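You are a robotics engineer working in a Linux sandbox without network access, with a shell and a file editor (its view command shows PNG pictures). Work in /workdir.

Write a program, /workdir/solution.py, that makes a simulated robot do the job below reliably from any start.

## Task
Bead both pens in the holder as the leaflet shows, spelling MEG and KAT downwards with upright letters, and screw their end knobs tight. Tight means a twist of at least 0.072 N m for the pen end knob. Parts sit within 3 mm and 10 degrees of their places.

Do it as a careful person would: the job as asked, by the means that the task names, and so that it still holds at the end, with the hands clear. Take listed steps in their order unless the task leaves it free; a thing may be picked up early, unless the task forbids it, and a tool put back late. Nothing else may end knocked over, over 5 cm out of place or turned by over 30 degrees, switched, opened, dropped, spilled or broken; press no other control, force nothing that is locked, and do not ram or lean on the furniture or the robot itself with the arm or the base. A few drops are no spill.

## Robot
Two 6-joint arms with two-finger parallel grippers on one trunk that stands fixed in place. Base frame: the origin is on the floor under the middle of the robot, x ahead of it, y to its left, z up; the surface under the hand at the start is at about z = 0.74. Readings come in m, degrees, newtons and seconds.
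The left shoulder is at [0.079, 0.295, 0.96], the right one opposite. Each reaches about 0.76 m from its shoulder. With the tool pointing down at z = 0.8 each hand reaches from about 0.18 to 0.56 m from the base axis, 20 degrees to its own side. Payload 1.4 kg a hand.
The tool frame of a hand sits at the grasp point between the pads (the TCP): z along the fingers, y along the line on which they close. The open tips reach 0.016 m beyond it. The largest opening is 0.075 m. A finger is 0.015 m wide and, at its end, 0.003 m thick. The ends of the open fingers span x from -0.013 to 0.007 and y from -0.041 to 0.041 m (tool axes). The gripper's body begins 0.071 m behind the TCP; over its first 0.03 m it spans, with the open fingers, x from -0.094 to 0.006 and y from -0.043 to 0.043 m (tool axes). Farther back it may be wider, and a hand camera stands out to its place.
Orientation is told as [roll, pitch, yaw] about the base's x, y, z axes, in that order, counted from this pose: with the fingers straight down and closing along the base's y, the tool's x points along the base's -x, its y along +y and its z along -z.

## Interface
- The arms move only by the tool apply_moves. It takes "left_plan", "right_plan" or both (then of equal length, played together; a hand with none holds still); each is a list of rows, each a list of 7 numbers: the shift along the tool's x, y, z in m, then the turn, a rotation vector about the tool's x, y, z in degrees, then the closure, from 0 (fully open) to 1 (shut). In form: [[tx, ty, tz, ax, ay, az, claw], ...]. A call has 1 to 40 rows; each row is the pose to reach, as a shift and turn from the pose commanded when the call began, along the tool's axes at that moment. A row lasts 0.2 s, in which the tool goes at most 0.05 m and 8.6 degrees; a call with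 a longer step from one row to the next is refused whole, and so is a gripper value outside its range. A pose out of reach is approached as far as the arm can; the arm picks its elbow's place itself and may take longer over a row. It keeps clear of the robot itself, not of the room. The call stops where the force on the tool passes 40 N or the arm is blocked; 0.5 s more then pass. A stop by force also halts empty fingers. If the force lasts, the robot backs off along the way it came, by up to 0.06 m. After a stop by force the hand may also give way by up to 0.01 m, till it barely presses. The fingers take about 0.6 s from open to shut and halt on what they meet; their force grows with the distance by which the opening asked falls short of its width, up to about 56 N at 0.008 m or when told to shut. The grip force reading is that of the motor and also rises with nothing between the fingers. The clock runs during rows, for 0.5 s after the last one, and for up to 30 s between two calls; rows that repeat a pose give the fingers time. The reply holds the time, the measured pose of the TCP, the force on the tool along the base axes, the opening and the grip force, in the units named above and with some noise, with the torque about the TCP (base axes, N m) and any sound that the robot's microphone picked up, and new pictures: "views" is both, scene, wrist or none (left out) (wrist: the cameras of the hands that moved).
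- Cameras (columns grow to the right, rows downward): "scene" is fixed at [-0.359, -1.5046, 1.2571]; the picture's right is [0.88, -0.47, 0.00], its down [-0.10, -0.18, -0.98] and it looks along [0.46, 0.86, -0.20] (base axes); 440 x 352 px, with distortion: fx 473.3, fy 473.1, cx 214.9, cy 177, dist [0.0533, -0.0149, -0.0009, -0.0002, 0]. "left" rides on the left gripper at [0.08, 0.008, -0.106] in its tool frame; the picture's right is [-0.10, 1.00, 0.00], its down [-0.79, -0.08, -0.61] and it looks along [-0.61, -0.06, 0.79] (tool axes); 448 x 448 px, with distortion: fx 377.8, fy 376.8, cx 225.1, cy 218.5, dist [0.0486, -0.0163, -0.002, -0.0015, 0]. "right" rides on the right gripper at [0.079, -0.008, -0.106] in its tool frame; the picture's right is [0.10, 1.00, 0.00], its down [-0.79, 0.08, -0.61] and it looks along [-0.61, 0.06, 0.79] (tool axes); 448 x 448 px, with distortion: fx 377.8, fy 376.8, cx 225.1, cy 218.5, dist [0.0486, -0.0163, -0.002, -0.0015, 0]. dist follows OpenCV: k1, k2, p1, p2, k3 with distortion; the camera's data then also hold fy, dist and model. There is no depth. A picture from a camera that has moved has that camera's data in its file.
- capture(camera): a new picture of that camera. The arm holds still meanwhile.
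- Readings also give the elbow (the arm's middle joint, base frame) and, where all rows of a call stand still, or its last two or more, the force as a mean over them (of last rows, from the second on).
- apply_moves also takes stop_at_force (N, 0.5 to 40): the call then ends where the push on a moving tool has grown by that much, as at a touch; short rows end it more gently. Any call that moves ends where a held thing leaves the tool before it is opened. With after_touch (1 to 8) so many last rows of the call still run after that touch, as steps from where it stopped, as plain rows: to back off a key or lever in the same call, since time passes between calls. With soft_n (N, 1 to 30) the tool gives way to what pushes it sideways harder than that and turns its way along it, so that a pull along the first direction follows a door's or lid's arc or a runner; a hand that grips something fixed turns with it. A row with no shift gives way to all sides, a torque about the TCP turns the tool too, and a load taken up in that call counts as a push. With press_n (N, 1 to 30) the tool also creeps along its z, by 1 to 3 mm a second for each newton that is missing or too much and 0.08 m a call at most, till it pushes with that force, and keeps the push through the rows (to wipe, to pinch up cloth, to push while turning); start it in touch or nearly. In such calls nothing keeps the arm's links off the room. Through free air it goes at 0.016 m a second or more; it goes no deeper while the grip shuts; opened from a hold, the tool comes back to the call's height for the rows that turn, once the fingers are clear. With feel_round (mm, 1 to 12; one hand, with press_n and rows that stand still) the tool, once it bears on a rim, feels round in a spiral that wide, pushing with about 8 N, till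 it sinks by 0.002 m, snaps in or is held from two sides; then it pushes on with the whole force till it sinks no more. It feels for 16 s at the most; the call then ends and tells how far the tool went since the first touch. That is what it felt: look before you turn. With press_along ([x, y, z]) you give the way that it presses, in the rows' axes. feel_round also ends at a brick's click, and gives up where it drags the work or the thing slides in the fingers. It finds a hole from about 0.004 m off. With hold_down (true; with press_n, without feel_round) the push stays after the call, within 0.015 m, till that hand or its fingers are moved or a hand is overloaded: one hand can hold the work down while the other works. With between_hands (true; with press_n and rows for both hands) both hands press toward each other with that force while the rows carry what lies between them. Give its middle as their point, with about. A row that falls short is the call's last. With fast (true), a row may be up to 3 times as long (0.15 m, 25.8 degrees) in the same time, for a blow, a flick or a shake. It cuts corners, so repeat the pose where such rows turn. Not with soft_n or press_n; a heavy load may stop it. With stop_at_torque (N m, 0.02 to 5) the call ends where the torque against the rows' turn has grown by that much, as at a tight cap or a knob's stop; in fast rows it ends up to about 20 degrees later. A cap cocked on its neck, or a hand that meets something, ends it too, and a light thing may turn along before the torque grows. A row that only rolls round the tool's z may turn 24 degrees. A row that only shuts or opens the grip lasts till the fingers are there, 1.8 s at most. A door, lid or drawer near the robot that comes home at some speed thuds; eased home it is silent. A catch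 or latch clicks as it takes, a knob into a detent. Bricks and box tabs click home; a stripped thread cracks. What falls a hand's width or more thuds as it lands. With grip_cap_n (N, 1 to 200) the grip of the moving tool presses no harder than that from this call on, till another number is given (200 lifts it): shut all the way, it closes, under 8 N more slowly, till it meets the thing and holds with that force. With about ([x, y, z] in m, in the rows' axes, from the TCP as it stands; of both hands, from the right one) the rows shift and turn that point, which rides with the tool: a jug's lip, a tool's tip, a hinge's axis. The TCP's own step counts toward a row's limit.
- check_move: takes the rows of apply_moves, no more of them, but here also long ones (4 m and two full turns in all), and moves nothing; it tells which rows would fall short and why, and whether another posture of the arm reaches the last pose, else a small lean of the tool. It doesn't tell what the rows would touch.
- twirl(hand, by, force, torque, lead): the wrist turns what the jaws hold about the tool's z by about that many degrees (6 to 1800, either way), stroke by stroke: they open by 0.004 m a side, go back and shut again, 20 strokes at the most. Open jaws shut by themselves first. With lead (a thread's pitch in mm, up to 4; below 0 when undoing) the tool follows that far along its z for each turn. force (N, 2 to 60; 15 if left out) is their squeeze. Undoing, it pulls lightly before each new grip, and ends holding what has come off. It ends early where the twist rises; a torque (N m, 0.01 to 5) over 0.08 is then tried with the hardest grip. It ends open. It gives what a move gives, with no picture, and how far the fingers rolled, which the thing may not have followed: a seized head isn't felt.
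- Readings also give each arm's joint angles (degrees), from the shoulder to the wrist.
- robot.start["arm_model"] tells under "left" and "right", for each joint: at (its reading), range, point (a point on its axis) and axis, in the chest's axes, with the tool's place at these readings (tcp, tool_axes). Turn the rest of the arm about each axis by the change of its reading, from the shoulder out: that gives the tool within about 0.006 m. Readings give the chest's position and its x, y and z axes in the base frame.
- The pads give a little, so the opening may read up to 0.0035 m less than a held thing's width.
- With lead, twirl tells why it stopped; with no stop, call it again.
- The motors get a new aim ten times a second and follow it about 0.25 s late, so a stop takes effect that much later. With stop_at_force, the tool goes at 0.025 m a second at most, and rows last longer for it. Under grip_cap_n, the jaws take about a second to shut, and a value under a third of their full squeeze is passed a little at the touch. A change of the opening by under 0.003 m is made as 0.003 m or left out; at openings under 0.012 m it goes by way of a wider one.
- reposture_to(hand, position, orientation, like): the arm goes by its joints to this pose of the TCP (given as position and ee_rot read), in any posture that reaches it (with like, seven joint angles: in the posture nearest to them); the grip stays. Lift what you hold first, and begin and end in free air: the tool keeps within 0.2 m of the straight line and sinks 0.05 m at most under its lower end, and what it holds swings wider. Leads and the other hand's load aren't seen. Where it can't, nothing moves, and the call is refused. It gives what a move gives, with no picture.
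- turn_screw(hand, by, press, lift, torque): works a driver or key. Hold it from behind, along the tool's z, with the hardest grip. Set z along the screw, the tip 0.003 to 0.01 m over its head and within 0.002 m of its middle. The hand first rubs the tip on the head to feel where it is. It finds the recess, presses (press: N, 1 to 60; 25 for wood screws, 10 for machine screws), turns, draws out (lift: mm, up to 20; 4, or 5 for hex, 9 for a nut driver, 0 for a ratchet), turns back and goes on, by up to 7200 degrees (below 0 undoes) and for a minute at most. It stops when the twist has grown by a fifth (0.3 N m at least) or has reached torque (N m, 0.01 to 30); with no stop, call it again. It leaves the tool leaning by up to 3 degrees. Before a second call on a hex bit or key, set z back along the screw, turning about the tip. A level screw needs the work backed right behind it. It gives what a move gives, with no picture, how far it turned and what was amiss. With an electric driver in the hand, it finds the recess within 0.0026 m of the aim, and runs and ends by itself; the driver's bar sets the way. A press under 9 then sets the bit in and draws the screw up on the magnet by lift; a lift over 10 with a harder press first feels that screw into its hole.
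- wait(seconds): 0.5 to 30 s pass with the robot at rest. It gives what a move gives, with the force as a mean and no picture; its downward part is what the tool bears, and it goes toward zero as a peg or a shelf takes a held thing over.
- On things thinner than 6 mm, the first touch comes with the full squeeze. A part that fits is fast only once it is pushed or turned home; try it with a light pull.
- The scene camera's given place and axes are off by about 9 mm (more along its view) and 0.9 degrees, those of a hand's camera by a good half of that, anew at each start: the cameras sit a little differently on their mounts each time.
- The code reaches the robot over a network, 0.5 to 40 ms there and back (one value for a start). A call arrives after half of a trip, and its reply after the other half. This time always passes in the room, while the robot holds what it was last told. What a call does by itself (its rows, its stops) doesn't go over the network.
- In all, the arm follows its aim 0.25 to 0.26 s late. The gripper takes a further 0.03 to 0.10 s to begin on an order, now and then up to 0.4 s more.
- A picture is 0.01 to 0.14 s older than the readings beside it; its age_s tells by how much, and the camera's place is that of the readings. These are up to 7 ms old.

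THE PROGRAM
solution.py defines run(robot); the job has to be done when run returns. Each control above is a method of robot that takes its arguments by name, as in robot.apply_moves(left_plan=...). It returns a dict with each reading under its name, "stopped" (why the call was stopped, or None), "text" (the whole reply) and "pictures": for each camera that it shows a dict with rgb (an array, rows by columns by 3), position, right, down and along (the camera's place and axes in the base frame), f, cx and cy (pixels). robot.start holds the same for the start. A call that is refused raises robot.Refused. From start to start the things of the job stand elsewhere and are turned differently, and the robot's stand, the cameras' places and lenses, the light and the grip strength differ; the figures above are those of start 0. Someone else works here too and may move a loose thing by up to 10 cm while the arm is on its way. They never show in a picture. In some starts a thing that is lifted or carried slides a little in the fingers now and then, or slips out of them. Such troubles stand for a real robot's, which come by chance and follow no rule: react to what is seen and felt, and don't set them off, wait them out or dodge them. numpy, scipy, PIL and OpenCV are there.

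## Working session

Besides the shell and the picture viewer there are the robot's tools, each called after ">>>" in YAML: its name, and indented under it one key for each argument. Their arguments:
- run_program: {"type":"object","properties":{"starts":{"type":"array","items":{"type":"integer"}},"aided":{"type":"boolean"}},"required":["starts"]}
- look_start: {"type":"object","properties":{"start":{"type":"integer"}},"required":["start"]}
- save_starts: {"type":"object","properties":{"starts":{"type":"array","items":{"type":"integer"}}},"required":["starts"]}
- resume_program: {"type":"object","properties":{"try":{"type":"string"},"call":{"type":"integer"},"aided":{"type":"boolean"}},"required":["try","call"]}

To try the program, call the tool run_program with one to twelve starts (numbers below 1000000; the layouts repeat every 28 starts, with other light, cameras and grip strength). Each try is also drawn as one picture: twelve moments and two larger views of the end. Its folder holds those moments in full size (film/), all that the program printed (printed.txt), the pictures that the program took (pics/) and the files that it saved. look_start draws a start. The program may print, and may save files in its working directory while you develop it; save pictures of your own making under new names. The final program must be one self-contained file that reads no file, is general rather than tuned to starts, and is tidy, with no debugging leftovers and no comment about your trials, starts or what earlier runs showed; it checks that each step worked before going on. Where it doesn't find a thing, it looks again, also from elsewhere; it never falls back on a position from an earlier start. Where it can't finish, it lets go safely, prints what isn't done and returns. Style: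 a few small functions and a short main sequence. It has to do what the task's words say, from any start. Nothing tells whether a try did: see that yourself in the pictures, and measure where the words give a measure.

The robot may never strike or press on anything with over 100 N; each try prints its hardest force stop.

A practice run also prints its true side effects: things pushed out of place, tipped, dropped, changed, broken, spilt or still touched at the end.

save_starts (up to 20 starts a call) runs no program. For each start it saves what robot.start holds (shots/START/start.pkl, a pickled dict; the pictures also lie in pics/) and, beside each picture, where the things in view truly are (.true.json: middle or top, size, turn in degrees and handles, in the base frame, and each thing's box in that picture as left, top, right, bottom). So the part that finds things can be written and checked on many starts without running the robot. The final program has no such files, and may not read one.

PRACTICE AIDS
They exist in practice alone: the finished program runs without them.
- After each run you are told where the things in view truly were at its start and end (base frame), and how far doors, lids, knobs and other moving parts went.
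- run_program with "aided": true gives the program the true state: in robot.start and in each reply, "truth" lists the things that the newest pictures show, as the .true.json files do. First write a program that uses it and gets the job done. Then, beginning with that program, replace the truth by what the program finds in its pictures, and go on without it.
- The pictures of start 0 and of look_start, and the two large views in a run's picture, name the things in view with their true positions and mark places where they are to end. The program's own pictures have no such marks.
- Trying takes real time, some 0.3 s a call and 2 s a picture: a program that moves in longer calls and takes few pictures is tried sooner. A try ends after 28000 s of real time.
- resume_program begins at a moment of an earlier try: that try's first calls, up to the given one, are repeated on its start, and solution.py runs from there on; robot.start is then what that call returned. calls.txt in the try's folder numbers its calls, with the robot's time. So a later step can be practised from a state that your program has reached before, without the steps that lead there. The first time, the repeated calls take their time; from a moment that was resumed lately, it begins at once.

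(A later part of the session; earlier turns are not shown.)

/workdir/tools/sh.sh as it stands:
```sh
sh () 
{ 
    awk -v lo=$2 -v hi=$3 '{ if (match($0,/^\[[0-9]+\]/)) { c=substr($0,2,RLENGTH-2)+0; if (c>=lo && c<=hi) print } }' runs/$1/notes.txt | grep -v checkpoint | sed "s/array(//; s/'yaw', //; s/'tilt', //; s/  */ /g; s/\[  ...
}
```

```bash
cd /workdir; cat parts/55_bench.py parts/60_travel.py parts/75_thread.py
```

```text
# ---------------------------------------------------------------- what is known of the bench

PEGS = 2 * MM
BEAM = Box(pose((0.045, 0, 0.823)), np.array([0.12, 0.44, 0.033]))
SIDE_WALL = 0.46


class Bench:
    """The arms, and where the things are."""

    def __init__(self, robot):
        self.screens = []
        self.arms = self.left, self.right = Arm(robot, "left", self.screens), Arm(robot, "right", self.screens)
        self.holder = self.rack = self.board = None
        self.sockets, self.pens, self.pieces, self.looks = {}, {}, [], 0

    def other(self, arm):
        return self.right if arm is self.left else self.left

    @property
    def heading(self):
        return yaw_of(self.holder)

    @property
    def tabs(self):
        return box_round(self.holder, in_mm(block(24, 194, -46, -39)))

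    @property
    def blocks(self):
        """The boxes on which a small thing may stand."""
        return [box_round(self.holder, HOLDER), box_round(self.rack, RACK), box_round(raised(self.board, PEGS), BOARD)]

    def floor(self, points):
        """The height of what things stand on at some points."""
        return np.max([np.where(box.spans(points), box.top, TABLE) for box in self.blocks], 0)

    def remember(self, piece):
        if piece.shape is PEN:
            self.pens[piece.name] = piece
        else:
            self.pieces.append(piece)

    def forget(self, piece):
        self.pens = {name: pen for name, pen in self.pens.items() if pen is not piece}
        self.pieces = [other for other in self.pieces if other is not piece]

    def boxes(self, but=None):
        """The large things, without one that is being handled and the block that a small one stands on."""
        wall = Box(pose(axes=self.holder[:3, :3]) @ pose((SIDE_WALL + 1) * Y), np.array([2, 1, 2]))
        blocks = [box for box in self.blocks if but is None or but.shape is PEN or not box.spans(but.place)]
        pens = [box_round(pen.pose, in_mm(block(17, 17, 0, 165))) for pen in self.pens.values() if pen is not but]
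        return [BEAM, wall, self.tabs] + blocks + pens

    def balls(self, but=None):
        """The small things, as rows of x, y, z and radius."""
        return np.reshape([np.r_[piece.place, (18 if piece.crowded else 9.5) * MM] for piece in self.pieces if piece is not but], (-1, 4))

    def room(self, points, but=None):
        """How far some points lie from the nearest thing."""
        balls = [np.linalg.norm(points - ball[:3], axis=-1) - ball[3] for ball in self.balls(but)]
        return np.min([box.distance(points) for box in self.boxes(but)] + balls, 0)

    def find_blocks(self, shots):
        away = np.linalg.norm((GRID - self.holder[:3, 3])[..., :2], axis=-1)
        self.screens.clear()
        self.rack = find_block(shots, RACK, woodness, (away > 0.08) & (away < 0.36), self.rack)
        self.board = find_block(shots, BOARD, lightness, (away > 0.1) & (away < 0.33), self.board)
        self.screens += self.blocks[:2]

    def level(self, shots):
        """Sets the calibration level by the tops of the blocks."""
        blocks = ((self.holder, HOLDER), (self.rack, RACK), (self.board, BOARD))
        corners = np.vstack([carry(frame, shape[1]) for frame, shape in blocks])
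        heights = np.repeat([TABLE + np.ptp(shape[0][:, 2]) for _, shape in blocks], 8)
        change = levelling(corners, heights)
        for arm in self.arms:
            arm.stand = change @ arm.stand
        for shot in shots:
            shot.tool = change @ shot.tool
        self.holder, self.rack, self.board = [pose((change @ frame)[:3, 3], turn(Z, yaw_of(frame))) for frame, _ in blocks]

    def read_dots(self, shots):
        """Notes which socket belongs to which colour."""
        for socket in SOCKETS:
            dot = carry(self.holder, (socket + DOT)[None])[0]
            facing = sorted(watching(shots, dot, 30), key=lambda shot: unit(shot.eye - dot) @ self.holder[:3, 0])
            self.sockets[hue_at(facing[:3], dot, NAMES)] = carry(self.holder, socket[None])[0]

    def find_pens(self, shots):
        """Notes the pens that stand in the rack."""
        for hole in carry(self.rack, RACK_HOLES):
            guess = pose(hole - 34 * MM * Z, self.rack[:3, :3] @ turn(Z, 30 * DEG))
            own = watching(shots, hole + 25 * MM * Z)
            if len(own) > 1:
                pen = Pen(hue_at(own, hole + 20 * MM * Z, NAMES), guess).fitted(own, upright(1.5 * MM, MM, 0, 2 * DEG), reach=4, wobble=1)
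                note('pen', pen.name, pen.place, pen.pose[:3, 2], round(pen.clarity, 2))
                if pen.name in self.sockets and pen.clarity > 0.35:
                    self.pens[pen.name] = pen

    def find_pieces(self, shots):
        """Notes all that looks like a bead or a knob; amid many edges it is more likely a part of something else."""
        points = GRID + (self.floor(GRID) + 7 * MM)[..., None] * Z
        spots = overhead(shots, Shot.spottiness, points)
        busy = cv2.medianBlur(np.uint8(100 * spots), 25) / 100 - np.median(spots[spots > 0])
        fittings = np.r_[carry(self.holder, SOCKETS), carry(self.rack, RACK_HOLES)]
        self.pieces = []
        for cell in peaks(spots, 12 * MM, 0.6):
            own = watching(shots, points[cell])
            if len(own) < 2 or self.tabs.distance(points[cell]) < 5 * MM or cdist([points[cell]], fittings).min() < 2 * BEAD:
                continue
            piece = identify(own, points[cell]) if busy[cell] < 0.25 else Piece("other", pose(points[cell]))
            piece.crowded = busy[cell] > 0.1 and (piece.clarity < 0.6 or piece.name in PALE)
            if all(np.linalg.norm(piece.place - other.place) > 10 * MM for other in self.pieces):
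                self.pieces.append(piece)
        for p in [p for p in self.pieces if p.name != 'other']: note('piece', 'crowded' * int(p.crowded), p.name, p.place, 'up', p.pose[2, 2].round(1), round(p.clarity, 2))


# ---------------------------------------------------------------- keeping clear of things

# The hand as balls: x, y, z and radius in the tool's frame.
FINGER_BALLS = np.vstack([np.interp([0, 0.07, 0.16, 0.28, 0.45, 0.7, 1], [0, 1], [0, 1])[:, None] * np.subtract(root, tip) + tip
                          for tip, root in [((3.5, 1, 11.5, 3), (-6, 12, -55, 14)), ((1, 1, 11.5, 3), (-32, 12, -55, 14)),
                                            ((-1.5, 1, 11.5, 3), (-62, 12, -55, 14))]]) * MM
BODY_BALLS = np.array([(x, y, -88, 23) for x in (-15, -44, -75) for y in (-27, 0, 27)]
                      + [(-44, 0, -125, 40), (-44, 0, -166, 40), (-95, 0, -170, 36), (86, 0, -114, 21), (55, 0, -122, 14), (25, 0, -126, 14)]) * MM
OWN_ARM = Box(pose(0.08 * Z), np.array([0.05, 0.05, 0.18]))
HIGH, ARMS_APART = 0.97, 50 * MM


def as_balls(arm, motors, width):
    """The centres, in each posture, and the radii of balls that stand for the hand, its load and the forearm."""
    frames = [arm.stand @ frame for frame in links(arm.base, motors + arm.bend(motors))]
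    fingers = [(FINGER_BALLS + [0, width / 2, 0, 0]) * [1, side, 1, 1] for side in (1, -1)]
    load = [np.r_[arm.held.point(height), 8 * MM] for height in np.arange(0, np.vstack(arm.held.shape)[:, 2].max(), BEAD)] if arm.held else []
    balls = np.vstack([BODY_BALLS, *load, *fingers])
    forearm = np.linspace(0.4, 1, 5)[:, None] * FOREARM
    centres = [carry(frames[-1], balls[:, :3]), carry(frames[2], forearm), carry(frames[3], WRIST[None] / 2)]
    return np.concatenate(centres, -2), np.r_[balls[:, 3], [35 * MM] * 6]


def clearance(bench, arm, motors, width, but=None):
    """How far an arm keeps from the things, the other arm and (but for the fingertips) the table, in each posture."""
    centres, radii = as_balls(arm, motors, width)
    other = bench.other(arm)
    balls = np.r_[bench.balls(but), np.column_stack(as_balls(other, other.motors, other.read("grip_width"))) + [0, 0, 0, ARMS_APART]]
    distances = [np.where(radii > 8 * MM, centres[..., 2] - bench.floor(centres), 1)] + [box.distance(centres) for box in bench.boxes(but)]
    distances.append([(cdist(own, balls[:, :3]) - balls[:, 3]).min(1) for own in centres])
    distances.append(np.where(radii < 30 * MM, OWN_ARM.distance(carry(inverse(links(arm.base, motors)[1]), centres)), 1))
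    return (np.min(distances, 0) - radii).min(-1)


def lifted(arm, tool, height):
    """A pose above the given one, drawn in towards the arm as far as its reach asks."""
    inwards = unit((arm.base - tool[:3, 3]) * [1, 1, 0])
    shifts = np.linspace(0, 0.2, 21)[:, None] * inwards + max(height - tool[2, 3], 0) * Z
    choices = pose(shifts) @ tool
    usable = arm.reaches(choices, slack=2 * DEG)
    return choices[np.argmax(usable)] if usable.any() else tool


def best_way(bench, arm, goal, but):
    """The postures on the way to a tool pose that best keeps clear of everything."""
    start, ways = arm.tool, []
    width = max(arm.read("grip_width"), OPENING * (1 - arm.claw))
    for leaving, arriving in product((0, 0.84, HIGH, HIGH + 0.1), repeat=2):
        stops = [arm.motors, *arm.motors_for(np.array([lifted(arm, start, leaving), lifted(arm, goal, arriving), goal]))]
        motors = np.vstack([np.linspace(a, b, 400) for a, b in zip(stops, stops[1:])])
        gaps = clearance(bench, arm, motors[::16], width, but)
        lengths = np.linalg.norm(np.diff(np.r_[motors[::16], motors[-1:]], axis=0), axis=1)
        ways.append((lengths @ (1 + 300 * np.exp(-gaps / (7 * MM))), gaps.min(), motors))
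    gap = min(ways, key=lambda way: way[0])[1]; note('travel', arm.name, goal[:3, 3].round(3), 'gap', round(gap / MM)) if gap < 8 * MM else 0
    return min(ways, key=lambda way: way[0])[-1]


def travel(bench, arm, goal, but=None):
    for _ in range(2):
        if arm.follow(best_way(bench, arm, goal, but)):
            break
        if np.linalg.norm(difference(arm.tool, goal)[:3]) < 25 * MM:
            return
    arm.barred.append(arm.motors_for(goal))
    raise Trouble(f"the {arm.name} arm was held up on its way")


def park(bench, *arms):
    """Draws the arms back, first the one that is less in the thick of things."""
    for arm in sorted(arms or bench.arms, key=lambda arm: -np.linalg.norm(arm.tool[:3, 3] - bench.holder[:3, 3])):
        if np.linalg.norm(difference(arm.tool, resting(arm))[:3]) > 30 * MM:
            travel(bench, arm, resting(arm))


# ---------------------------------------------------------------- threading

# Cubes go on turned a little to the left, as tightening the knob turns them to the right by about as much.
HEAD_START = 7 * DEG


def held_from_side(shot, arm):
    """The piece that an arm holds, where a shot of the other hand shows it behind the nearer finger."""
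    fingers, sight = both_fingers(FINGER, arm.read("grip_width")), arm.tool[:3, 3] - shot.eye
    sideways, tips = unit(np.cross(sight, Z)), copy(shot)
    around = 1 - shot.without([ring(45 * MM) @ np.r_[across(sight), [Z]]], pose(arm.tool[:3, 3]))
    tips.clear = shot.clear * around * cv2.dilate(shot.without(fingers, arm.tool), np.ones((3, 3), np.uint8))
    tool = spot([tips], fingers, arm.tool, 4 * MM * np.array([sideways, Z]), 0)
    note('  fingers', ((tool - arm.tool)[:3, 3] / MM).round(1))
    nearer = fingers[int(sight @ tool[:3, 1] > 0)::2]
    shot.clear = shot.clear * cv2.erode(shot.without(nearer, tool), np.ones((3, 3), np.uint8))
    near, far = (arm.held.carried(tool).spotted([shot], np.array([doubt * sideways, Z]) * MM) for doubt in (0.6, 3))
    return far if far.clarity > max(near.clarity - 0.03, 0.52) else near


def way_to_tip(bench, arm, pen):
    """The way from the held piece's mouth to the pen's tip: sideways in the pictures of both hands, and down in the other's."""
    shots = check_hold(arm), bench.other(arm).look()
    held = arm.held.carried(arm.tool)
    rows, values = [], []
    for shot, piece in zip(shots, (held, held_from_side(shots[1], arm))):
        sideways = unit(np.cross(pen.tip - shot.eye, Z))
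        rod = pen.spotted([shot], np.array([4 * MM * sideways, 2.2 * MM * Z]), (DEG, DEG, 0))
        rows += [sideways] if shot.arm is arm else list(across(rod.tip - shot.eye))
        values += [row @ (rod.tip - piece.mouth) for row in rows[len(values):]]
        note(' ', shot.arm.name, 'rod', ((rod.tip - pen.tip) / MM).round(1), round(rod.clarity, 2), 'piece', ((piece.place - held.place) / MM).round(1), round(piece.clarity, 2))
    way = np.linalg.solve(rows, values)
    note(' way', (way / MM).round(1), 'misfit', 0, 'true', true_way(held, pen))
    checkpoint((shots, held, pen), 'sighted')
    return way


def line_up(bench, arm, pen, aside, gap=4.5 * MM):
    """Brings the held piece upright and square just over a pen's tip, with the other hand watching from an angle aside.

    Returns the tool pose at which the piece's mouth meets the tip.
    """
    heading = bench.heading + HEAD_START * (arm.held.shape is CUBE)
    travel(bench, arm, holding_up(arm, pen.tip + 12 * MM * Z, heading), but=pen)
    watcher = bench.other(arm)
    watcher.claw = 1 - GAPE / OPENING
    travel(bench, watcher, viewpoints(bench, watcher, pen.tip - 25 * MM * Z, FAR, 50 * DEG, bench.heading + arm.side * aside)[0])
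    for _ in range(5):
        way = way_to_tip(bench, arm, pen)
        if not fits(bench, arm, arm.held, arm.held.pose[:3, :3], bench.sockets[pen.name], slack=10 * DEG).all():
            raise Trouble(f"the {arm.held.name} piece has turned in the fingers")
        on_tip = holding_up(arm, arm.held.carried(arm.tool).mouth + way, heading)
        if np.linalg.norm((way + gap * Z) * [1, 1, 0.3]) < 0.8 * MM:
            break
        arm.settle(raised(on_tip, gap), within=0.5 * MM)
    return on_tip


def enter(bench, arm, pen, on_tip):
    """Lowers the held piece over a pen's tip; returns whether the tip is then in its hole."""
    is_knob = arm.held.shape is KNOB
    left = lower(arm, raised(on_tip, -4 * MM if is_knob else -BEAD))
    way = way_to_tip(bench, arm, pen)
    astray = np.linalg.norm(way[:2])
    return way[2] > MM and astray < 2.5 * MM if is_knob else left < 5 * MM and astray < 5 * MM


def thread(bench, pen, name):
    """Fetches a bead and lowers it down a pen's rod, or fetches a knob and sets it on the tip."""
    arm = fetch(bench, name, bench.sockets[pen.name])
    for aside in (50 * DEG, 38 * DEG, 60 * DEG):
        on_tip = line_up(bench, arm, pen, aside)
        if enter(bench, arm, pen, on_tip):
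            park(bench, bench.other(arm))
            if name != "knob":
                lower(arm, raised(on_tip, pen.seat - PEN_LENGTH))
            return release(arm, 15 * MM * Z - 30 * MM * bench.holder[:3, 0])
        note('MISSED')
        arm.line(raised(on_tip, 12 * MM))
    raise Trouble(f"the {name} piece does not go onto the {pen.name} pen")


def is_threaded(bench, pen, name):
    """Whether the next place on a pen shows a piece rather than the bare rod."""
    shots = inspect(bench, pen.point(pen.seat))
    seen = pen.spotted(shots, np.diag([2, 2, 1.5]) * MM, (DEG, DEG, 0))
    piece = seen.seated(name, len(pen.beads)).spotted(shots, np.diag([0.5, 0.5, 1]) * MM, 5 * DEG * Z)
    bare = fit(shots, [lathed((2 * MM, pen.seat + MM), (2 * MM, min(pen.seat + BEAD, PEN_LENGTH)))], seen.pose, upright(0.3 * MM))[1]
    note('sits', name, ((seen.middle - pen.middle) / MM).round(1), round(seen.clarity, 2), 'piece', round(piece.clarity, 2), 'bare', round(bare, 2), 'true', true_offset(piece))
    checkpoint((shots, pen, name), 'sits')
    return piece.clarity > max(bare, 0.3)


def add_bead(bench, name):
    pen = bench.pens[name]
    bead = NAMES[name][len(pen.beads)]
    persist(bench, lambda: thread(bench, pen, bead), lambda: is_threaded(bench, pen, bead))
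    pen.beads.append(bead)
```

```bash
cd /workdir; sed -n '/^def cubes_on/,/^def square_cubes/p' tmp/parts_ctx7/80_knob.py; awk '/STEP the letters on the teal/{f=1} f' runs/027_start94/notes.txt | grep -v "checkpoint\|^ \|^Trace" | sed "s/array(//; s/  */ /g; s/'//g" | cut -c1-200 | head -40; cat parts/70_pens.py parts/68_fetch.py
```

```text
def cubes_on(bench, arm, pen):
    """Where the cubes on a pen are, and by how much each is turned from the holder."""
    shots, seen = measure(bench, arm, pen)
    cubes = []
    for guess in (seen.seated(name, level).pose for level, name in enumerate(pen.beads) if name in LETTERS):
        fits = [fit(shots, CUBE[:1], guess @ pose(axes=turn(Z, yaw * DEG)), upright(0.5 * MM, 0.3 * MM, 12 * DEG)) for yaw in (0, 30, 60)]
        frame = max(fits, key=lambda result: result[1])[0]
        cubes.append((frame[:3, 3], wrap(yaw_of(frame) - bench.heading, np.pi / 2)))
        note('  cube', [(round(wrap(yaw_of(f) - bench.heading, np.pi / 2) / DEG), round(c, 2)) for f, c in fits])
    note('cubes', [round(a / DEG) for _, a in cubes], true_things(pen))
    return cubes


def turn_cube(bench, arm, pen, place, start, end):
    """Takes a cube on a pen as it stands, and turns it to another heading."""
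    def tool_for(heading):
        return tool_at(place, aim(heading, TIP_TILT + 0 * heading), TIP_PAD)

    arm.claw = 1 - GAPE / OPENING
    travel(bench, arm, tool_for(start) @ pose(-30 * MM * Z))
    arm.settle(tool_for(start))
    arm.open_to(0, grip_cap_n=20)
    note('  turn cube', arm.read('grip_width'))
    arm.follow(arm.motors_for(tool_for(np.linspace(start, end, 50))), 0.5)
    arm.settle(tool_for(end), within=MM)
    release(arm, -30 * MM * arm.tool[:3, 2])


def square_cubes(bench, name):
[1235] STEP the letters on the teal pen square
[1236] views left [(-26, 45, np.float64(1.0), np.float64(0.0)), (-76, 45, np.float64(1.0), np.float64(0.0)), (24, 45, np.float64(1.0), np.float64(0.0))]
[1242] measure left [ 3.4 -0.5 -1.2] 0.41 true ([-2., 3., 1.]), yaw, -146.0, 0, tilt, 0, 1)
[1242] cube [(-2, np.float64(0.42)), (19, np.float64(0.27)), (-26, np.float64(0.21))]
[1242] cube [(-14, np.float64(0.26)), (28, np.float64(0.17)), (-27, np.float64(0.17))]
[1242] cube [(-7, np.float64(0.54)), (15, np.float64(0.31)), (-32, np.float64(0.27))]
[1242] cubes [-2, -14, -7] [(teal, 0.746, -146.0, 0), (black, 0.824, 17.0, 0), (blue, 0.838, -97.0, 0), (purple, 0.852, 172.0, 0), (orange, 0.866, 171.0, 0), (black, 0.88, -13.0, 0), (pen, 0.894, -9.0
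[1245] turn cube 0.0138
[1250] views left [(-26, 45, np.float64(1.0), np.float64(0.0)), (-76, 45, np.float64(1.0), np.float64(0.0)), (24, 45, np.float64(1.0), np.float64(0.0))]
[1256] measure left [ 3.1 -1.3 -1.4] 0.42 true ([-2., 4., 1.]), yaw, -147.0, 0, tilt, 0, 1)
[1256] cube [(-12, np.float64(0.39)), (35, np.float64(0.22)), (-21, np.float64(0.3))]
[1256] cube [(-11, np.float64(0.28)), (39, np.float64(0.27)), (-22, np.float64(0.21))]
[1256] cube [(-2, np.float64(0.55)), (22, np.float64(0.31)), (-31, np.float64(0.24))]
[1256] cubes [-12, -11, -2] [(teal, 0.746, -147.0, 0), (black, 0.824, 20.0, 0), (blue, 0.838, -93.0, 0), (purple, 0.852, 176.0, 0), (orange, 0.866, 175.0, 0), (black, 0.88, -9.0, 0), (pen, 0.894, -9.0
[1260] turn cube 0.0138
[1265] views left [(-26, 45, np.float64(1.0), np.float64(0.0)), (-76, 45, np.float64(1.0), np.float64(0.0)), (24, 45, np.float64(1.0), np.float64(0.0))]
[1271] measure left [ 3.6 -1.9 -1.4] 0.43 true ([-3., 4., 1.]), yaw, -145.0, 0, tilt, 0, 0)
[1271] cube [(-8, np.float64(0.43)), (34, np.float64(0.23)), (-36, np.float64(0.19))]
[1271] cube [(-9, np.float64(0.31)), (37, np.float64(0.26)), (-32, np.float64(0.15))]
[1271] cube [(-1, np.float64(0.56)), (20, np.float64(0.36)), (-3, np.float64(0.37))]
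[1271] cubes [-8, -9, -1] [(teal, 0.746, -145.0, 0), (black, 0.824, 22.0, 0), (blue, 0.838, -91.0, 0), (purple, 0.852, 178.0, 0), (orange, 0.866, 177.0, 0), (black, 0.88, -7.0, 0), (pen, 0.894, -7.0, 
[1275] turn cube 0.0138
[1280] views left [(-26, 45, np.float64(1.0), np.float64(0.0)), (-76, 45, np.float64(1.0), np.float64(0.0)), (24, 45, np.float64(1.0), np.float64(0.0))]
[1286] measure left [ 3.8 -2. -1.1] 0.42 true ([-3., 4., 1.]), yaw, -146.0, 0, tilt, 0, 0)
[1286] cube [(-2, np.float64(0.42)), (37, np.float64(0.2)), (-37, np.float64(0.16))]
[1286] cube [(-13, np.float64(0.22)), (43, np.float64(0.26)), (-27, np.float64(0.07))]
[1286] cube [(3, np.float64(0.47)), (22, np.float64(0.32)), (-32, np.float64(0.16))]
[1286] cubes [-2, 43, 3] [(teal, 0.746, -146.0, 0), (black, 0.824, 21.0, 0), (blue, 0.838, -92.0, 0), (purple, 0.852, 177.0, 0), (orange, 0.866, 176.0, 0), (black, 0.88, -8.0, 0), (pen, 0.894, -9.0, 0
[1292] turn cube 0.0191
[1300] views left [(-26, 45, np.float64(1.0), np.float64(0.0)), (-76, 45, np.float64(1.0), np.float64(0.0)), (24, 45, np.float64(1.0), np.float64(0.0))]
[1306] measure left [ 6. 0.8 -1.9] 0.26 true ([-4., 2., 1.]), yaw, -152.0, 0, tilt, 0, 0)
[1306] cube [(2, np.float64(0.18)), (42, np.float64(0.44)), (-33, np.float64(0.37))]
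[1306] cube [(-3, np.float64(0.19)), (21, np.float64(0.2)), (-26, np.float64(0.28))]
[1306] cube [(-6, np.float64(0.19)), (41, np.float64(0.39)), (43, np.float64(0.36))]
[1306] cubes [42, -26, 41] [(teal, 0.746, -152.0, 0), (black, 0.824, -5.0, 0), (blue, 0.838, -135.0, 0), (purple, 0.852, 134.0, 0), (orange, 0.866, 133.0, 0), (black, 0.88, -51.0, 0), (pen, 0.894, -18
[1312] turn cube 0.0145
[1316] travel left [0.21 0.31 1.07] gap 7
[1317] views left [(-26, 45, np.float64(1.0), np.float64(0.0)), (-76, 45, np.float64(1.0), np.float64(0.0)), (24, 45, np.float64(1.0), np.float64(0.0))]
[1323] measure left [ 5.6 0.2 -1.3] 0.37 true ([-4., 2., 1.]), yaw, 156.0, 0, tilt, 0, 0)
[1323] cube [(-13, np.float64(0.43)), (34, np.float64(0.23)), (-28, np.float64(0.22))]
# ---------------------------------------------------------------- putting things in their places

def lower(arm, tool):
    """Goes straight down to a pose unless something bars the way; returns the height that is left."""
    for _ in range(2):
        stopped = arm.line(tool, stop_at_force=12)
        note('lower', (difference(tool, arm.tool)[:3] / MM).round(1), arm.read('force'), bool(stopped))
        if not stopped:
            break
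    return arm.tool[2, 3] - tool[2, 3]


def holding_up(arm, point, heading):
    """The tool pose that holds a piece upright with its lower end at a point."""
    return tool_at(point, aim(heading, lean_of(arm.held, arm.held.pose[:3, :3])), arm.held.mouth)


def insert(bench, arm, hole, heading):
    """Lowers the held pen into a hole and leaves it there, trying a little to each side where it does not go in."""
    travel(bench, arm, holding_up(arm, hole + 15 * MM * Z, heading))
    for x, y, twist in ((0, 0, 0), (-4, 0, 6), (4, 0, -6), (0, -4, 15), (0, 4, -15), (0, 0, 30)):
        check_hold(arm)
        over = holding_up(arm, hole + np.array([x, y, 6]) * MM, heading + twist * DEG)
        arm.settle(over, within=MM)
        if lower(arm, raised(over, PEN_FOOT - hole[2] - 6 * MM)) < 18 * MM:
            bench.remember(arm.held.carried(arm.tool))
            return release(arm, approach_to(arm.held, arm.tool) + 10 * MM * Z)
        arm.line(raised(over, 5 * MM))
    raise Trouble(f"the {arm.held.name} pen does not go into its hole")


def inspect(bench, place):
    """Two shots of a place on the holder, by the hand that is nearest."""
    arm = min(bench.arms, key=lambda arm: np.linalg.norm(arm.tool[:3, 3] - place))
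    return look_round(bench, arm, place, 1.5 * NEAR, 45 * DEG, count=2)


def stands_in_holder(bench, pen):
    shots = inspect(bench, pen.point(COLLAR + BEAD))
    seen = pen.spotted(shots, np.diag([2, 2, 6]) * MM, (DEG, DEG, 0))
    note('stands', pen.name, ((seen.place - pen.place) / MM).round(1), round(seen.clarity, 2), 'true', true_offset(pen))
    checkpoint((shots, pen, seen), 'stands')
    return seen.clarity > 0.35 and seen.place[2] - pen.place[2] < 5 * MM


def persist(bench, step, done):
    """Makes attempts at a step until it is seen to be done."""
    for attempt in range(ATTEMPTS):
        try:
            let_go(bench)
            if attempt and done():
                return
            step()
            if done():
                return
            note('NOT SEATED')
        except Trouble as trouble:
            note('TROUBLE', trouble)
            print(f"Trying again, as {trouble}.")
    raise Trouble("a step failed again and again")


def seat_pen(bench, name):
    socket = bench.sockets[name]
    pen = Pen(name, pose((*socket[:2], PEN_FOOT), bench.holder[:3, :3]))
    persist(bench, lambda: insert(bench, fetch(bench, name, socket), socket, bench.heading), lambda: stands_in_holder(bench, pen))
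    bench.remember(pen)


# ---------------------------------------------------------------- fetching

WORK_AREA, REACH = 0.45, 0.77
AWKWARD = 22


def examine_pen(bench, arm, pen):
    shots = look_round(bench, arm, pen.point(0.08), FAR / 1.5, 45 * DEG)
    seen = pen.spotted(shots, np.diag([4, 4, 2]) * MM, (2 * DEG, 2 * DEG, 0))
    note('examine pen', pen.name, ((seen.middle - pen.middle) / MM).round(1), round(seen.clarity, 2), 'true', true_offset(seen))
    checkpoint((shots, pen, seen), 'close')
    bench.forget(pen)
    if seen.clarity < 0.35 or hue_at(shots, seen.middle, NAMES) != pen.name:
        return None
    bench.remember(seen)
    return seen


def candidates(bench, name, everywhere):
    """What may be the thing of some name: first what was taken for it, then what has not been seen well, then odd ones."""
    if name in NAMES:
        return [bench.pens[name]] if name in bench.pens else []
    away = {piece: np.linalg.norm(piece.place - bench.holder[:3, 3]) for piece in bench.pieces}
    unclear = [piece for piece in away if not (piece.sure or piece.crowded) and (0.3 < piece.clarity < 0.72 or piece.name in PALE)]
    odd = [piece for piece in away if piece.crowded or away[piece] > WORK_AREA]
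    possible = [piece for piece in away if (everywhere or piece not in odd) and (piece.name == name or piece in unclear)]
    return sorted(possible, key=lambda piece: (piece in odd, piece.name != name, away[piece]))


def find(bench, name, socket):
    """The arm that takes a thing best, and the thing as that arm has seen it from close by."""
    for again in (False, True):
        if again:
            look_again(bench)
        for piece in candidates(bench, name, again):
            arm = min(bench.arms, key=lambda arm: (best_grasp(bench, arm, piece, socket)[0], span(arm, piece.place)))
            if span(arm, piece.place) < REACH:
                park(bench, bench.other(arm))
                seen = (examine_pen if piece.shape is PEN else examine)(bench, arm, piece)
                if seen and seen.name == name:
                    return arm, seen
    raise Trouble(f"no {name} piece was found within reach")


def fetch(bench, name, socket):
    """Takes a thing so that it can go to its place over a socket, first setting it down better where needed."""
    for _ in range(ATTEMPTS):
        park(bench)
        arm, piece = find(bench, name, socket)
        cost, tool = best_grasp(bench, arm, piece, socket)
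        if cost > AWKWARD and piece.shape is not PEN and bench.floor(piece.place) == TABLE:
            draw_out(bench, arm, piece)
        elif cost < np.inf:
            pick(bench, arm, piece, tool)
            if holds_well(bench, arm, socket):
                return arm
            put_away(bench, arm)
    raise Trouble(f"the {name} piece could not be taken as needed")


def put_away(bench, arm):
    """Returns a held pen to the rack, and sets any other piece on the table."""
    if arm.held.shape is not PEN:
        return set_down(bench, arm)
    others = [pen.place for pen in bench.pens.values()] + [bench.holder[:3, 3]]
    hole = max(carry(bench.rack, RACK_HOLES), key=lambda hole: cdist([hole], others).min())
    heading = bearing(arm, hole)
    insert(bench, arm, hole, heading + wrap(yaw_of(bench.rack) - heading, 60 * DEG))


def let_go(bench):
    """Puts down what a hand still holds, and draws the arms back."""
    for arm in bench.arms:
        if holds(arm):
            put_away(bench, arm)
        elif arm.read("grip_width") < 20 * MM:
            release(arm, 0 * Z)
    park(bench)
```

```bash
cd /workdir; cat parts/65_grasp.py; cat runs/029_start85/printed.txt | tail -20
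```

```text
# ---------------------------------------------------------------- looking closely

# Points in the tool's frame: where a thing sits in the pads, and where things are seen well from near and from farther off.
PAD, NEAR, FAR = np.array([[2.2, 0, 9.9], [15, 0, 50], [0, 0, 145]]) * MM
GAPE = 28 * MM
GENTLE_GRIP, LIGHT_GRIP, HARDEST_GRIP = 9, 18, 200


def tool_at(point, axes, pad=PAD):
    """The tool poses with some axes that put a point of the hand at a point in the room."""
    return pose(point - (axes @ pad[..., None])[..., 0], axes)


def bearing(arm, place):
    return np.arctan2(*(place - arm.base)[1::-1])


def span(arm, places):
    return np.linalg.norm((places - arm.base)[..., :2], axis=-1)


def hindrance(bench, arm, tools, but=None, approach=0 * Z, width=GAPE):
    """For each tool pose and its approach a cost that grows near things, a straight elbow and postures that were barred."""
    pairs, costs = np.array([tools, pose(approach) @ tools]), np.full(len(tools), np.inf)
    usable = arm.reaches(pairs.reshape(-1, 4, 4)).reshape(2, -1).all(0)
    if usable.any():
        motors = arm.motors_for(pairs[:, usable].reshape(-1, 4, 4))
        gaps = clearance(bench, arm, motors, width, but).reshape(2, -1).min(0)
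        slack = motors[:, 2].reshape(2, -1).min(0) - JOINT_RANGE[0, 2]
        costs[usable] = np.where(gaps > 0, 20 * np.exp(-np.abs(gaps) / (3 * MM)), np.inf) + np.exp(-slack / (10 * DEG))
        for barred in arm.barred:
            costs[usable] += 5 * np.exp(-((motors[-usable.sum():] - barred) ** 2).sum(1) / (25 * DEG) ** 2)
    return costs


def hidden(bench, arm, tools, place):
    """For each tool pose, how much of what lies round a place the large things hide from the hand's camera."""
    eyes = (tools @ arm.mount)[:, :3, 3]
    boxes = [box for box in bench.boxes() if not box.spans(place)]
    return np.mean([np.any([box.hides(eyes, point) for box in boxes], 0) for point in place + ring(9 * MM, corners=6)], 0)


def viewpoints(bench, arm, place, spot, tilt, heading=None, count=1):
    """Tool poses that show a place well, each from another side, at about a tilt and a heading."""
    ways, tilts, scales = all_ways(bearing(arm, place) + np.arange(-100, 101, 10) * DEG, np.arange(-10, 66, 5) * DEG, [1, 1.3, 1.7, 2.3, 3.2])
    tools = tool_at(place, aim(ways, tilts), spot * scales[:, None] ** Z)
    costs = 3 * hindrance(bench, arm, tools) + 20 * hidden(bench, arm, tools, place) + 2 * np.abs(tilts - tilt) + scales
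    costs += 0.3 * np.abs(ways - bearing(arm, place)) if heading is None else 3 * np.abs(wrap(ways - heading))
    if costs.min() == np.inf:
        raise Trouble(f"the {arm.name} hand cannot get a look at {place.round(2)}")
    chosen, sights = [], unit((tools @ arm.mount)[:, :3, 3] - place)
    for _ in range(count):
        chosen.append(np.argmin(costs))
        costs += 5 * np.exp((sights @ sights[chosen[-1]] - 1) / 0.1)
    note('  views', arm.name, [(round(ways[k] / DEG), round(tilts[k] / DEG), float(scales[k])) for k in chosen])
    return tools[sorted(chosen, key=lambda k: ways[k])]


def look_round(bench, arm, place, spot=NEAR, tilt=35 * DEG, count=3):
    """Shots of a place from several sides."""
    shots, arm.claw = [], 0.4
    for tool in viewpoints(bench, arm, place, spot, tilt, count=count):
        travel(bench, arm, tool)
        shots.append(arm.look())
    return shots


def examine(bench, arm, piece):
    """Takes a close look at what was noted as a piece; returns what is there, or None."""
    shots = look_round(bench, arm, piece.place)
    seen = identify(shots, piece.place * [1, 1, 0] + (bench.floor(piece.place) + 6 * MM) * Z)
    note('examine', piece.name, '->', seen.name, seen.place, ((seen.place - piece.place) / MM).round(1), 'up', seen.pose[2, 2].round(1), round(seen.clarity, 2), 'true', true_offset(seen))
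    checkpoint((shots, piece, seen), 'close')
    bench.forget(piece)
    if seen.clarity < (0.55 if seen.shape is CUBE else 0.35 if seen.stands else 0.45):
        return None
    seen.sure = True
    bench.remember(seen)
    return seen


# ---------------------------------------------------------------- taking hold and setting down

def squared_up(piece, tools):
    """The piece's axes, seen from each tool once the pads lie flat on it, and the angles by which they turn it."""
    axes = np.swapaxes(tools[..., :3, :3], -1, -2) @ piece.pose[:3, :3]
    flats = (axes @ piece.flats[np.argmax(axes[..., 1, :] @ piece.flats.T, -1), :, None])[..., 0]
    angles = np.arccos(np.minimum(flats[..., 1], 1)) * (piece.shape is not ROUND)
    return turn(unit(np.cross(flats, Y) + 1e-12), angles) @ axes, angles


def lean_of(piece, axes):
    """The tilt of the tool at which a piece, held with the given axes, is nearest to upright."""
    lean = np.arctan2(-axes[..., 0, 2], -axes[..., 2, 2])
    return wrap(lean, np.pi) if piece.shape is ROUND else lean


def fits(bench, arm, piece, axes, socket, slack=0.0):
    """Whether a piece, held with the given axes, can be brought upright to its place over a socket."""
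    leans = np.reshape(lean_of(piece, axes), -1)
    low, high = (43 * DEG, 56 * DEG) if piece.shape is PEN else (22 * DEG, 54 * DEG)
    farthest = socket + (0.08 if piece.shape is PEN else 0.135) * Z + (0.002 if slack else 0.008) * bench.holder[:3, 0]
    tools = tool_at(farthest, aim(np.full(len(leans), bench.heading), leans))
    return (np.abs(axes[..., 1, 2]) < 0.06) & (leans > low - slack) & (leans < high + slack) & arm.reaches(tools)


def over_floor(tools, floor):
    """Tool poses, raised where a fingertip would be under a height."""
    tips = carry(tools, np.vstack(both_fingers(FINGER[:1], 17 * MM)))[..., 2].min(-1)
    return pose(np.maximum(floor - tips, 0)[:, None] * Z) @ tools


def approach_to(piece, tools):
    """The shift from each grasp to where the hand waits: before a standing pen, and up between the pads for other things."""
    if piece.shape is PEN and piece.stands:
        return -30 * MM * unit(tools[..., :3, 2] * [1, 1, 0] + 1e-9)
    return 16 * MM * unit(Z - tools[..., :3, 1] * tools[..., 2:3, 1])


def best_grasp(bench, arm, piece, socket):
    """The cost and the tool pose of the best grasp: one that fits the pen, else one that stands the piece up, else any."""
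    side = min((piece.pose[:3, :3] @ piece.flats.T).T, key=lambda flat: abs(flat[2]))
    headings, tilts, rolls = all_ways(np.arctan2(side[1], side[0]) + np.arange(0, 360, 10) * DEG,
                                      np.arange(-40, 71, 5) * DEG, np.array([0, 15, -15, 30, -30, 45, -45, 60, -60]) * DEG)
    tools = over_floor(tool_at(piece.middle, aim(headings, tilts, rolls)), piece.middle[2] - BEAD / 2)
    axes, twists = squared_up(piece, tools)
    leans = lean_of(piece, axes)
    costs = np.minimum(np.where(np.abs(leans - 5 * DEG) < 56 * DEG, 6, 12) + 15 * axes[:, 1, 2] ** 2, 12)
    costs = np.where(fits(bench, arm, piece, axes, socket) & (rolls == 0), 3 * np.abs(leans - piece.best_lean), costs)
    costs += (60 if piece.shape is PEN else 12) * twists ** 2 + 15 * tools[:, 2, 1] ** 2 + 0.5 * wrap(headings - bearing(arm, piece.place)) ** 2
    approaches, sunk = approach_to(piece, tools), max(TABLE + BEAD / 2 - piece.middle[2], 0)
    costs += hindrance(bench, arm, raised(tools, sunk), piece, approaches) + 4 * hidden(bench, arm, pose(approaches) @ tools, piece.middle)
    k = np.argmin(costs); note('  grasp', arm.name, piece.name, round(costs[k], 1), 'h/t/r/twist/lean', (np.array([wrap(headings[k]), tilts[k], rolls[k], twists[k], leans[k]]) / DEG).round())
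    return costs.min(), tools[np.argmin(costs)]


def holds(arm):
    return arm.held is not None and 7 * MM < arm.read("grip_width") < 20 * MM


def holds_well(bench, arm, socket):
    """Whether the held piece sits well between the pads, and so that it can go to its place over a socket."""
    firm = (arm.held.middle - PAD) @ unit(X + Z) < 4.5 * MM
    return firm and fits(bench, arm, arm.held, arm.held.pose[:3, :3], socket, slack=3 * DEG).all()


def check_hold(arm):
    """Makes sure that the piece is still in the fingers, and notes how it sits there."""
    shot = arm.look()
    if not holds(arm):
        raise Trouble(f"the {arm.held.name} piece is not in the fingers")
    view = shot.from_hand()
    view.clear = np.ones_like(shot.clear)
    before = arm.held
    sight = unit((arm.held.middle - view.eye) * [1, 0, 1])
    shifts = np.array([2 * np.cross(sight, Y), 0.7 * sight, 0.2 * Y]) * MM
    arm.held = arm.held.spotted([view], shifts, (5 if arm.held.shape is CUBE else 1.5) * DEG * Y)
    arm.held = rolled(arm.held, [view]) if arm.held.shape is ROUND else arm.held
    note('hold', arm.held.name, (arm.held.middle / MM).round(1), 'moved', (difference(before.pose, arm.held.pose) / [MM, MM, MM, DEG, DEG, DEG]).round(1), round(arm.held.clarity, 2), shot.width, 'true', true_offset(arm.held.carried(arm.tool)))
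    return shot


def aim_at(bench, arm, piece, tool):
    """From over a grasp, the piece as a last look shows it; as it was known where something hides it."""
    if hidden(bench, arm, tool[None], piece.middle) > 0.4:
        return piece
    seen = piece.sighted(arm.look(), 1.5 * MM)
    note('pick', piece.name, ((seen.middle - piece.middle) / MM).round(1), round(seen.clarity, 2), round(piece.clarity, 2))
    if seen.clarity < 0.45 * piece.clarity:
        raise Trouble(f"the {piece.name} piece is no longer where it was")
    return seen


def pick(bench, arm, piece, tool):
    """Takes a piece with the tool about in the given pose, and lifts it clear. A grasp that fails is shunned from then on."""
    arm.claw, over = 1 - GAPE / OPENING, pose(approach_to(piece, tool))
    travel(bench, arm, over @ tool, but=None if piece.shape is PEN else piece)
    arm.barred.append(arm.motors)
    seen = aim_at(bench, arm, piece, arm.tool)
    tool = pose(seen.middle - piece.middle) @ tool
    arm.settle(over @ tool, within=2 * MM, tries=2)
    arm.settle(tool, within=0.8 * MM, tries=5)
    note('  at', (difference(tool, arm.tool)[:3] / MM).round(1), arm.read('force'))
    axes, middle = squared_up(seen, arm.tool)[0], seen.carried(inverse(arm.tool)).middle * [1, 0, 1]
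    arm.held = replace(seen, pose=pose(middle, axes) @ pose(-seen.carried(inverse(seen.pose)).middle))
    for force in (GENTLE_GRIP, HARDEST_GRIP):
        arm.open_to(0, grip_cap_n=force)
        note('  shut', force, arm.read('grip_width'), arm.read('grasp_force'))
    bench.forget(piece)
    arm.line(raised(arm.tool, 55 * MM if piece.shape is PEN else 20 * MM))
    check_hold(arm)
    arm.barred.pop()


def draw_out(bench, arm, piece):
    """Draws a piece that lies too far off, or too near another thing, over the table with a fingertip on its top."""
    paths = piece.place + np.linspace(0.3, 1, 6)[:, None, None] * ring(80 * MM)
    end = paths[-1, np.argmin(np.exp(-bench.room(paths, piece) / (12 * MM)).sum(0) + 10 * span(arm, paths[-1]))]
    headings, tilts, rolls = all_ways(np.arange(-30, 31, 10) * DEG, np.arange(20, 76, 2.5) * DEG, np.arange(-75, 76, 15) * DEG)
    axes, corners = aim(bearing(arm, piece.place) + headings, tilts, rolls), np.vstack(both_fingers(FINGER[:1], 0))
    tools = tool_at(piece.place + BEAD / 2 * Z, axes, corners[np.argmin(axes[:, 2] @ corners.T, 1)])
    costs = hindrance(bench, arm, tools, piece, 10 * MM * Z, width=0) + headings ** 2 + (np.abs(rolls) - 45 * DEG) ** 2
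    k = np.argmin(costs); note('draw', piece.name, round(costs[k], 1), 'h/t/r', (np.array([headings[k], tilts[k], rolls[k]]) / DEG).round(), ((end - piece.place) / MM).round())
    if costs.min() == np.inf:
        raise Trouble(f"the {piece.name} piece lies out of reach")
    tool, arm.claw = tools[np.argmin(costs)], 0.4
    travel(bench, arm, raised(tool, 20 * MM))
    shift = pose(piece.sighted(arm.look(), 1.5 * MM).place - piece.place)
    arm.open_to(0)
    arm.settle(raised(shift @ tool, 2 * MM), within=MM)
    note('  over', (shift[:3, 3] / MM).round(1), true_look(arm, piece.place))
    pressing = dict(press_n=2, press_along=(-arm.tool[2, :3]).tolist())
    arm.open_to(0, rows=4, **pressing)
    note('  pressed', ((arm.tool - shift @ tool)[:3, 3] / MM).round(1), arm.read('force'))
    arm.line(pose(end - piece.place) @ arm.tool, 0.12, **pressing)
    note('  drawn', ((arm.tool - shift @ tool)[:3, 3] / MM).round(1), arm.read('force'), true_look(arm, end))
    arm.settle(raised(arm.tool, 25 * MM), within=3 * MM)
    piece.pose = pose(end, piece.pose[:3, :3])


def free_spot(bench, arm):
    """A free place on the table before the holder that an arm reaches from all sides."""
    along, aside = all_ways(np.arange(-0.23, -0.09, 0.01), np.arange(-0.5, 0.3, 0.01))
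    spots = carry(bench.holder, np.c_[along, aside, 0 * along]) * [1, 1, 0] + (TABLE + BEAD / 2) * Z
    return spots[np.argmin(np.exp(-bench.room(spots) / (25 * MM)) + 3 * np.abs(span(arm, spots) - 0.32) + span(bench.other(arm), spots))]


def set_down(bench, arm):
    """Sets the held piece on a free spot: upright if it can, else with its top towards the arm."""
    spot, held = free_spot(bench, arm), arm.held
    headings, tilts, rolls = all_ways(np.arange(-90, 91, 15) * DEG, np.arange(-40, 51, 5) * DEG, np.arange(-60, 61, 15) * DEG)
    axes = aim(bearing(arm, spot) + headings, tilts, rolls)
    ups = axes @ held.pose[:3, 2]
    slants = np.arccos(np.clip(np.abs(ups[:, 2]) if held.shape is ROUND else ups[:, 2], -1, 1))
    lowest = ((held.shape[0] + held.place @ held.pose[:3, :3]) @ np.swapaxes(axes @ held.pose[:3, :3], 1, 2))[..., 2].min(1)
    tools = tool_at(spot, axes, held.middle)
    tools[:, 2, 3] = TABLE - lowest
    tools = over_floor(tools, TABLE)
    costs = 25 * wrap(slants, np.pi / 2) ** 2 + 7 * np.round(slants / (np.pi / 2)) + 2 * ups @ unit((spot - arm.base) * [1, 1, 0]) * (slants > 1)
    costs += 10 * tools[:, 2, 1] ** 2 + 0.3 * headings ** 2 + 0.3 * rolls ** 2 + hindrance(bench, arm, tools, approach=25 * MM * Z)
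    tool = tools[np.argmin(costs)]
    k = np.argmin(costs); note('set down', held.name, spot, round(costs[k], 1), 'h/t/r/slant', (np.array([headings[k], tilts[k], rolls[k], slants[k]]) / DEG).round())
    travel(bench, arm, raised(tool, 25 * MM))
    arm.settle(tool, within=1.5 * MM)
    bench.remember(arm.held.carried(arm.tool))
    release(arm, 25 * MM * Z)


def release(arm, way):
    """Opens the fingers and draws them back."""
    arm.open_to(GAPE, grip_cap_n=HARDEST_GRIP)
    arm.held = None
    arm.line(pose(way) @ arm.tool)


real 4638 s; 324 MB; pictures 326
```

```bash
cd /workdir; source tools/sh.sh; sh 029_start122 530 590 | grep -v "views\|grasp\|rod \|fingers" | cut -c1-170; cat parts/32_shapes.py; grep -n "FINGER" parts/*.py | head; grep -n "TIP_PAD\|TIP_TILT" tmp/parts_ctx7/*.py | head -3
```

```text
[530] read [('orange', 3, np.float64(1.0), 63), ('orange', 3, np.float64(0.0), 26), ('orange', 3, np.float64(0.0), 25)]
[530] examine orange -> orange [0.7118 -0.2403 0.745 ] [2.2 1.2 -0.2] up 1.0 0.79 true ([0., 1., 2.]), 57.0, -34, 0, 0)
[532] pick orange [-0.3 -2.1 0.7] 0.84 0.79
[539] at [-0.9 -0.8 0.8] [-11.0, -1.6, 9.5]
[540] shut 9 0.0256 0.2
[541] shut 200 0.0128 58.4
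[543] hold orange [4.8 0.6 12.4] moved [1.7 0.6 0.9 -0. 3.9 0. ] 0.73 0.0128 true ([-1., 5., 0.]), 67.0, -24, 8, 10)
[546] hold orange [5.7 0.8 13. ] moved [0.9 0.1 0.6 -0. 9.7 0. ] 0.82 0.0128 true ([-3., 2., 1.]), 98.0, 7, 2, 10)
[547] way [8.8 -2.3 -14.1] misfit 0 true ([6., -1., -14.]), 98.0, 2, 2)
[552] hold orange [5.6 0.8 13. ] moved [-0.1 0. 0. -0. 0.1 0. ] 0.77 0.0128 true ([-3., 2., 1.]), 97.0, 6, 9, 0)
[553] way [-1.9 0.7 -4. ] misfit 0 true ([-2., 2., -2.]), 97.0, 9, 2)
[563] hold orange [5.5 0.8 13.1] moved [-0. 0. 0.1 0. -0.1 -0. ] 0.75 0.0128 true ([-3., 0., 1.]), 97.0, 7, 9, 0)
[564] way [-0.9 -0.2 -4.8] misfit 0 true ([-1., 2., -3.]), 97.0, 9, 2)
[571] hold orange [5.5 0.9 13.1] moved [-0. 0. 0. 0. -0. -0.] 0.77 0.0128 true ([-2., 0., 1.]), 97.0, 7, 9, 0)
[572] way [0. 1. -4.5] misfit 0 true ([-1., 3., -3.]), 97.0, 9, 2)
[576] hold orange [5.4 0.9 13.2] moved [-0. 0. 0.1 -0. 0.1 0. ] 0.78 0.0128 true ([-3., 1., 1.]), 97.0, 7, 9, 0)
[577] way [0.3 -0.5 -4.3] misfit 0 true ([0., 1., -3.]), 97.0, 9, 2)
[578] lower [2.2 1.9 4. ] [-1.2, -0.7, 2.3] False
[579] hold orange [5.4 0.9 13.2] moved [-0. 0. 0. -0. 0.1 0. ] 0.77 0.0128 true ([-3., 2., 2.]), 98.0, 7, 9, 1)
[580] way [-1. -0.3 9.6] misfit 0 true ([-2., 0., 11.]), 98.0, 9, 2)
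[582] lower [4.6 3. 25. ] [1.4, 3.8, 2.1] True
[583] lower [4.2 2.6 24.7] [-5.2, -3.0, 2.4] True
[589] sits orange [1.4 -0.6 -0.8] 0.37 piece 0.42 bare 0.24 true ([0., 1., -0.]), 63.0, 2, 0, 0)
[589] STEP the white bead onto the pink pen
# ---------------------------------------------------------------- shapes, as lists of convex parts

def ring(radius, height=0.0, corners=24):
    angles = np.arange(corners) * 2 * np.pi / corners
    return np.c_[radius * np.cos(angles), radius * np.sin(angles), np.full(corners, height)]


def lathed(*profile, corners=24):
    return np.vstack([ring(radius, height, corners) for radius, height in profile])


def block(length, width, low, high):
    return np.array(list(product((-length / 2, length / 2), (-width / 2, width / 2), (low, high))))


def in_mm(*parts):
    return [part * MM for part in parts]


HOLES = [ring(2.65, 7), ring(2.65, -7)]
CUBE = in_mm(block(14, 14, -7, 7), block(14, 14, 7, 7), block(14, 14, -7, -7), *HOLES)
ROUND = in_mm(lathed(*[(np.sqrt(8.5 ** 2 - z ** 2), z) for z in np.linspace(-7, 7, 9)]), *HOLES)
KNOB = in_mm(lathed((6.2, -7.7), (7, -6.9), (7, 2.4), (6.4, 4.6), (5.2, 6.4), (3, 7.5), (0, 7.8)), ring(6.2, -7.7), ring(2.2, -7.7))
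# A pen has its origin at its foot; the blocks have theirs in the middle of their tops.
PEN_LENGTH, COLLAR, BEAD, PEN_FOOT = 155 * MM, 78 * MM, 14 * MM, TABLE + 6 * MM
PEN = in_mm(lathed((0.5, 0), (6.35, 12), (6.35, 76), corners=6), ring(6.25, 78), lathed((2, 78), (2, 148)), lathed((2.1, 148), (2.1, 153.7), (1, 155)))
SOCKETS, RACK_HOLES = np.array([40 * Y, -40 * Y]) * MM, np.array([35 * Y, -35 * Y]) * MM
DOT = np.array([-28, 0, -20]) * MM
HOLDER = in_mm(block(50, 150, -46, 0), block(50, 150, 0, 0), *[ring(6.9, corners=6) + socket / MM for socket in SOCKETS])
RACK = in_mm(block(60, 130, -40, 0), block(60, 130, 0, 0))
BOARD = in_mm(block(152, 152, -6, 0), block(152, 152, 0, 0))

FINGER_EDGES = in_mm(np.array([[6.4, 2.5, 13.9], [6.35, 7.4, -13.4]]), np.array([[6.35, 7.4, -13.4], [6.2, 22.6, -49.6]]),
                     np.array([[6.4, -0.3, 13.9], [-3.2, 0, 14.4], [-15.7, 0, 1.8], [-32.4, 1.2, -16.4], [6.4, 1, -16.6]]))
FINGER = in_mm(np.array([[6.4, 2.5, 13.9], [6.4, -0.3, 13.9], [-3.2, 0, 14.4], [-3.2, 2.5, 14.4], [6.4, 7.4, -13.4],
                         [6.4, 0.8, -13.4], [-29.5, 1, -13.4], [-29.5, 6, -13.4]]),
               np.array([[6.4, 7.4, -13.4], [6.4, 0.8, -13.4], [-29.5, 1, -13.4], [-29.5, 6, -13.4], [6.2, 25, -55],
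                         [6.2, 25, -75], [6.2, 3.5, -75], [-72, 3.5, -60], [-72, 20, -60]]))
PALM = in_mm(np.array(list(product((-60, 8), (-48, 48), (-100, -67)))))


def both_fingers(parts, width):
    return [(part + width / 2 * Y) * [1, side, 1] for part in parts for side in (1, -1)]


parts/30_shot.py:93:        mask = self.without(both_fingers(FINGER, self.width) + PALM, self.tool)
parts/32_shapes.py:33:FINGER_EDGES = in_mm(np.array([[6.4, 2.5, 13.9], [6.35, 7.4, -13.4]]), np.array([[6.35, 7.4, -13.4], [6.2, 22.6, -49.6]]),
parts/32_shapes.py:35:FINGER = in_mm(np.array([[6.4, 2.5, 13.9], [6.4, -0.3, 13.9], [-3.2, 0, 14.4], [-3.2, 2.5, 14.4], [6.4, 7.4, -13.4],
parts/40_calibrate.py:66:    seen, _ = fit(views, lambda view: both_fingers(FINGER_EDGES[:2], view.width), np.eye(4),
parts/40_calibrate.py:68:    seen, clarity = fit(views, lambda view: both_fingers(FINGER_EDGES, view.width), seen,
parts/60_travel.py:4:FINGER_BALLS = np.vstack([np.interp([0, 0.07, 0.16, 0.28, 0.45, 0.7, 1], [0, 1], [0, 1])[:, None] * np.subtract(root, tip) + tip
parts/60_travel.py:16:    fingers = [(FINGER_BALLS + [0, width / 2, 0, 0]) * [1, side, 1, 1] for side in (1, -1)]
parts/65_grasp.py:109:    tips = carry(tools, np.vstack(both_fingers(FINGER[:1], 17 * MM)))[..., 2].min(-1)
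parts/65_grasp.py:200:    axes, corners = aim(bearing(arm, piece.place) + headings, tilts, rolls), np.vstack(both_fingers(FINGER[:1], 0))
parts/75_thread.py:9:    fingers, sight = both_fingers(FINGER, arm.read("grip_width")), arm.tool[:3, 3] - shot.eye
tmp/parts_ctx7/80_knob.py:99:TIP_PAD, TIP_TILT = np.array([-2.5, 0, 11.5]) * MM, 75 * DEG
tmp/parts_ctx7/80_knob.py:118:        return tool_at(place, aim(heading, TIP_TILT + 0 * heading), TIP_PAD)
tmp/parts_ctx7/80_knob.py:134:        tools = [tool_at(pen.point(COLLAR + 1.5 * BEAD), aim(bench.heading + np.array([-20, 0, 20]) * DEG, np.full(3, TIP_TILT)))]
```

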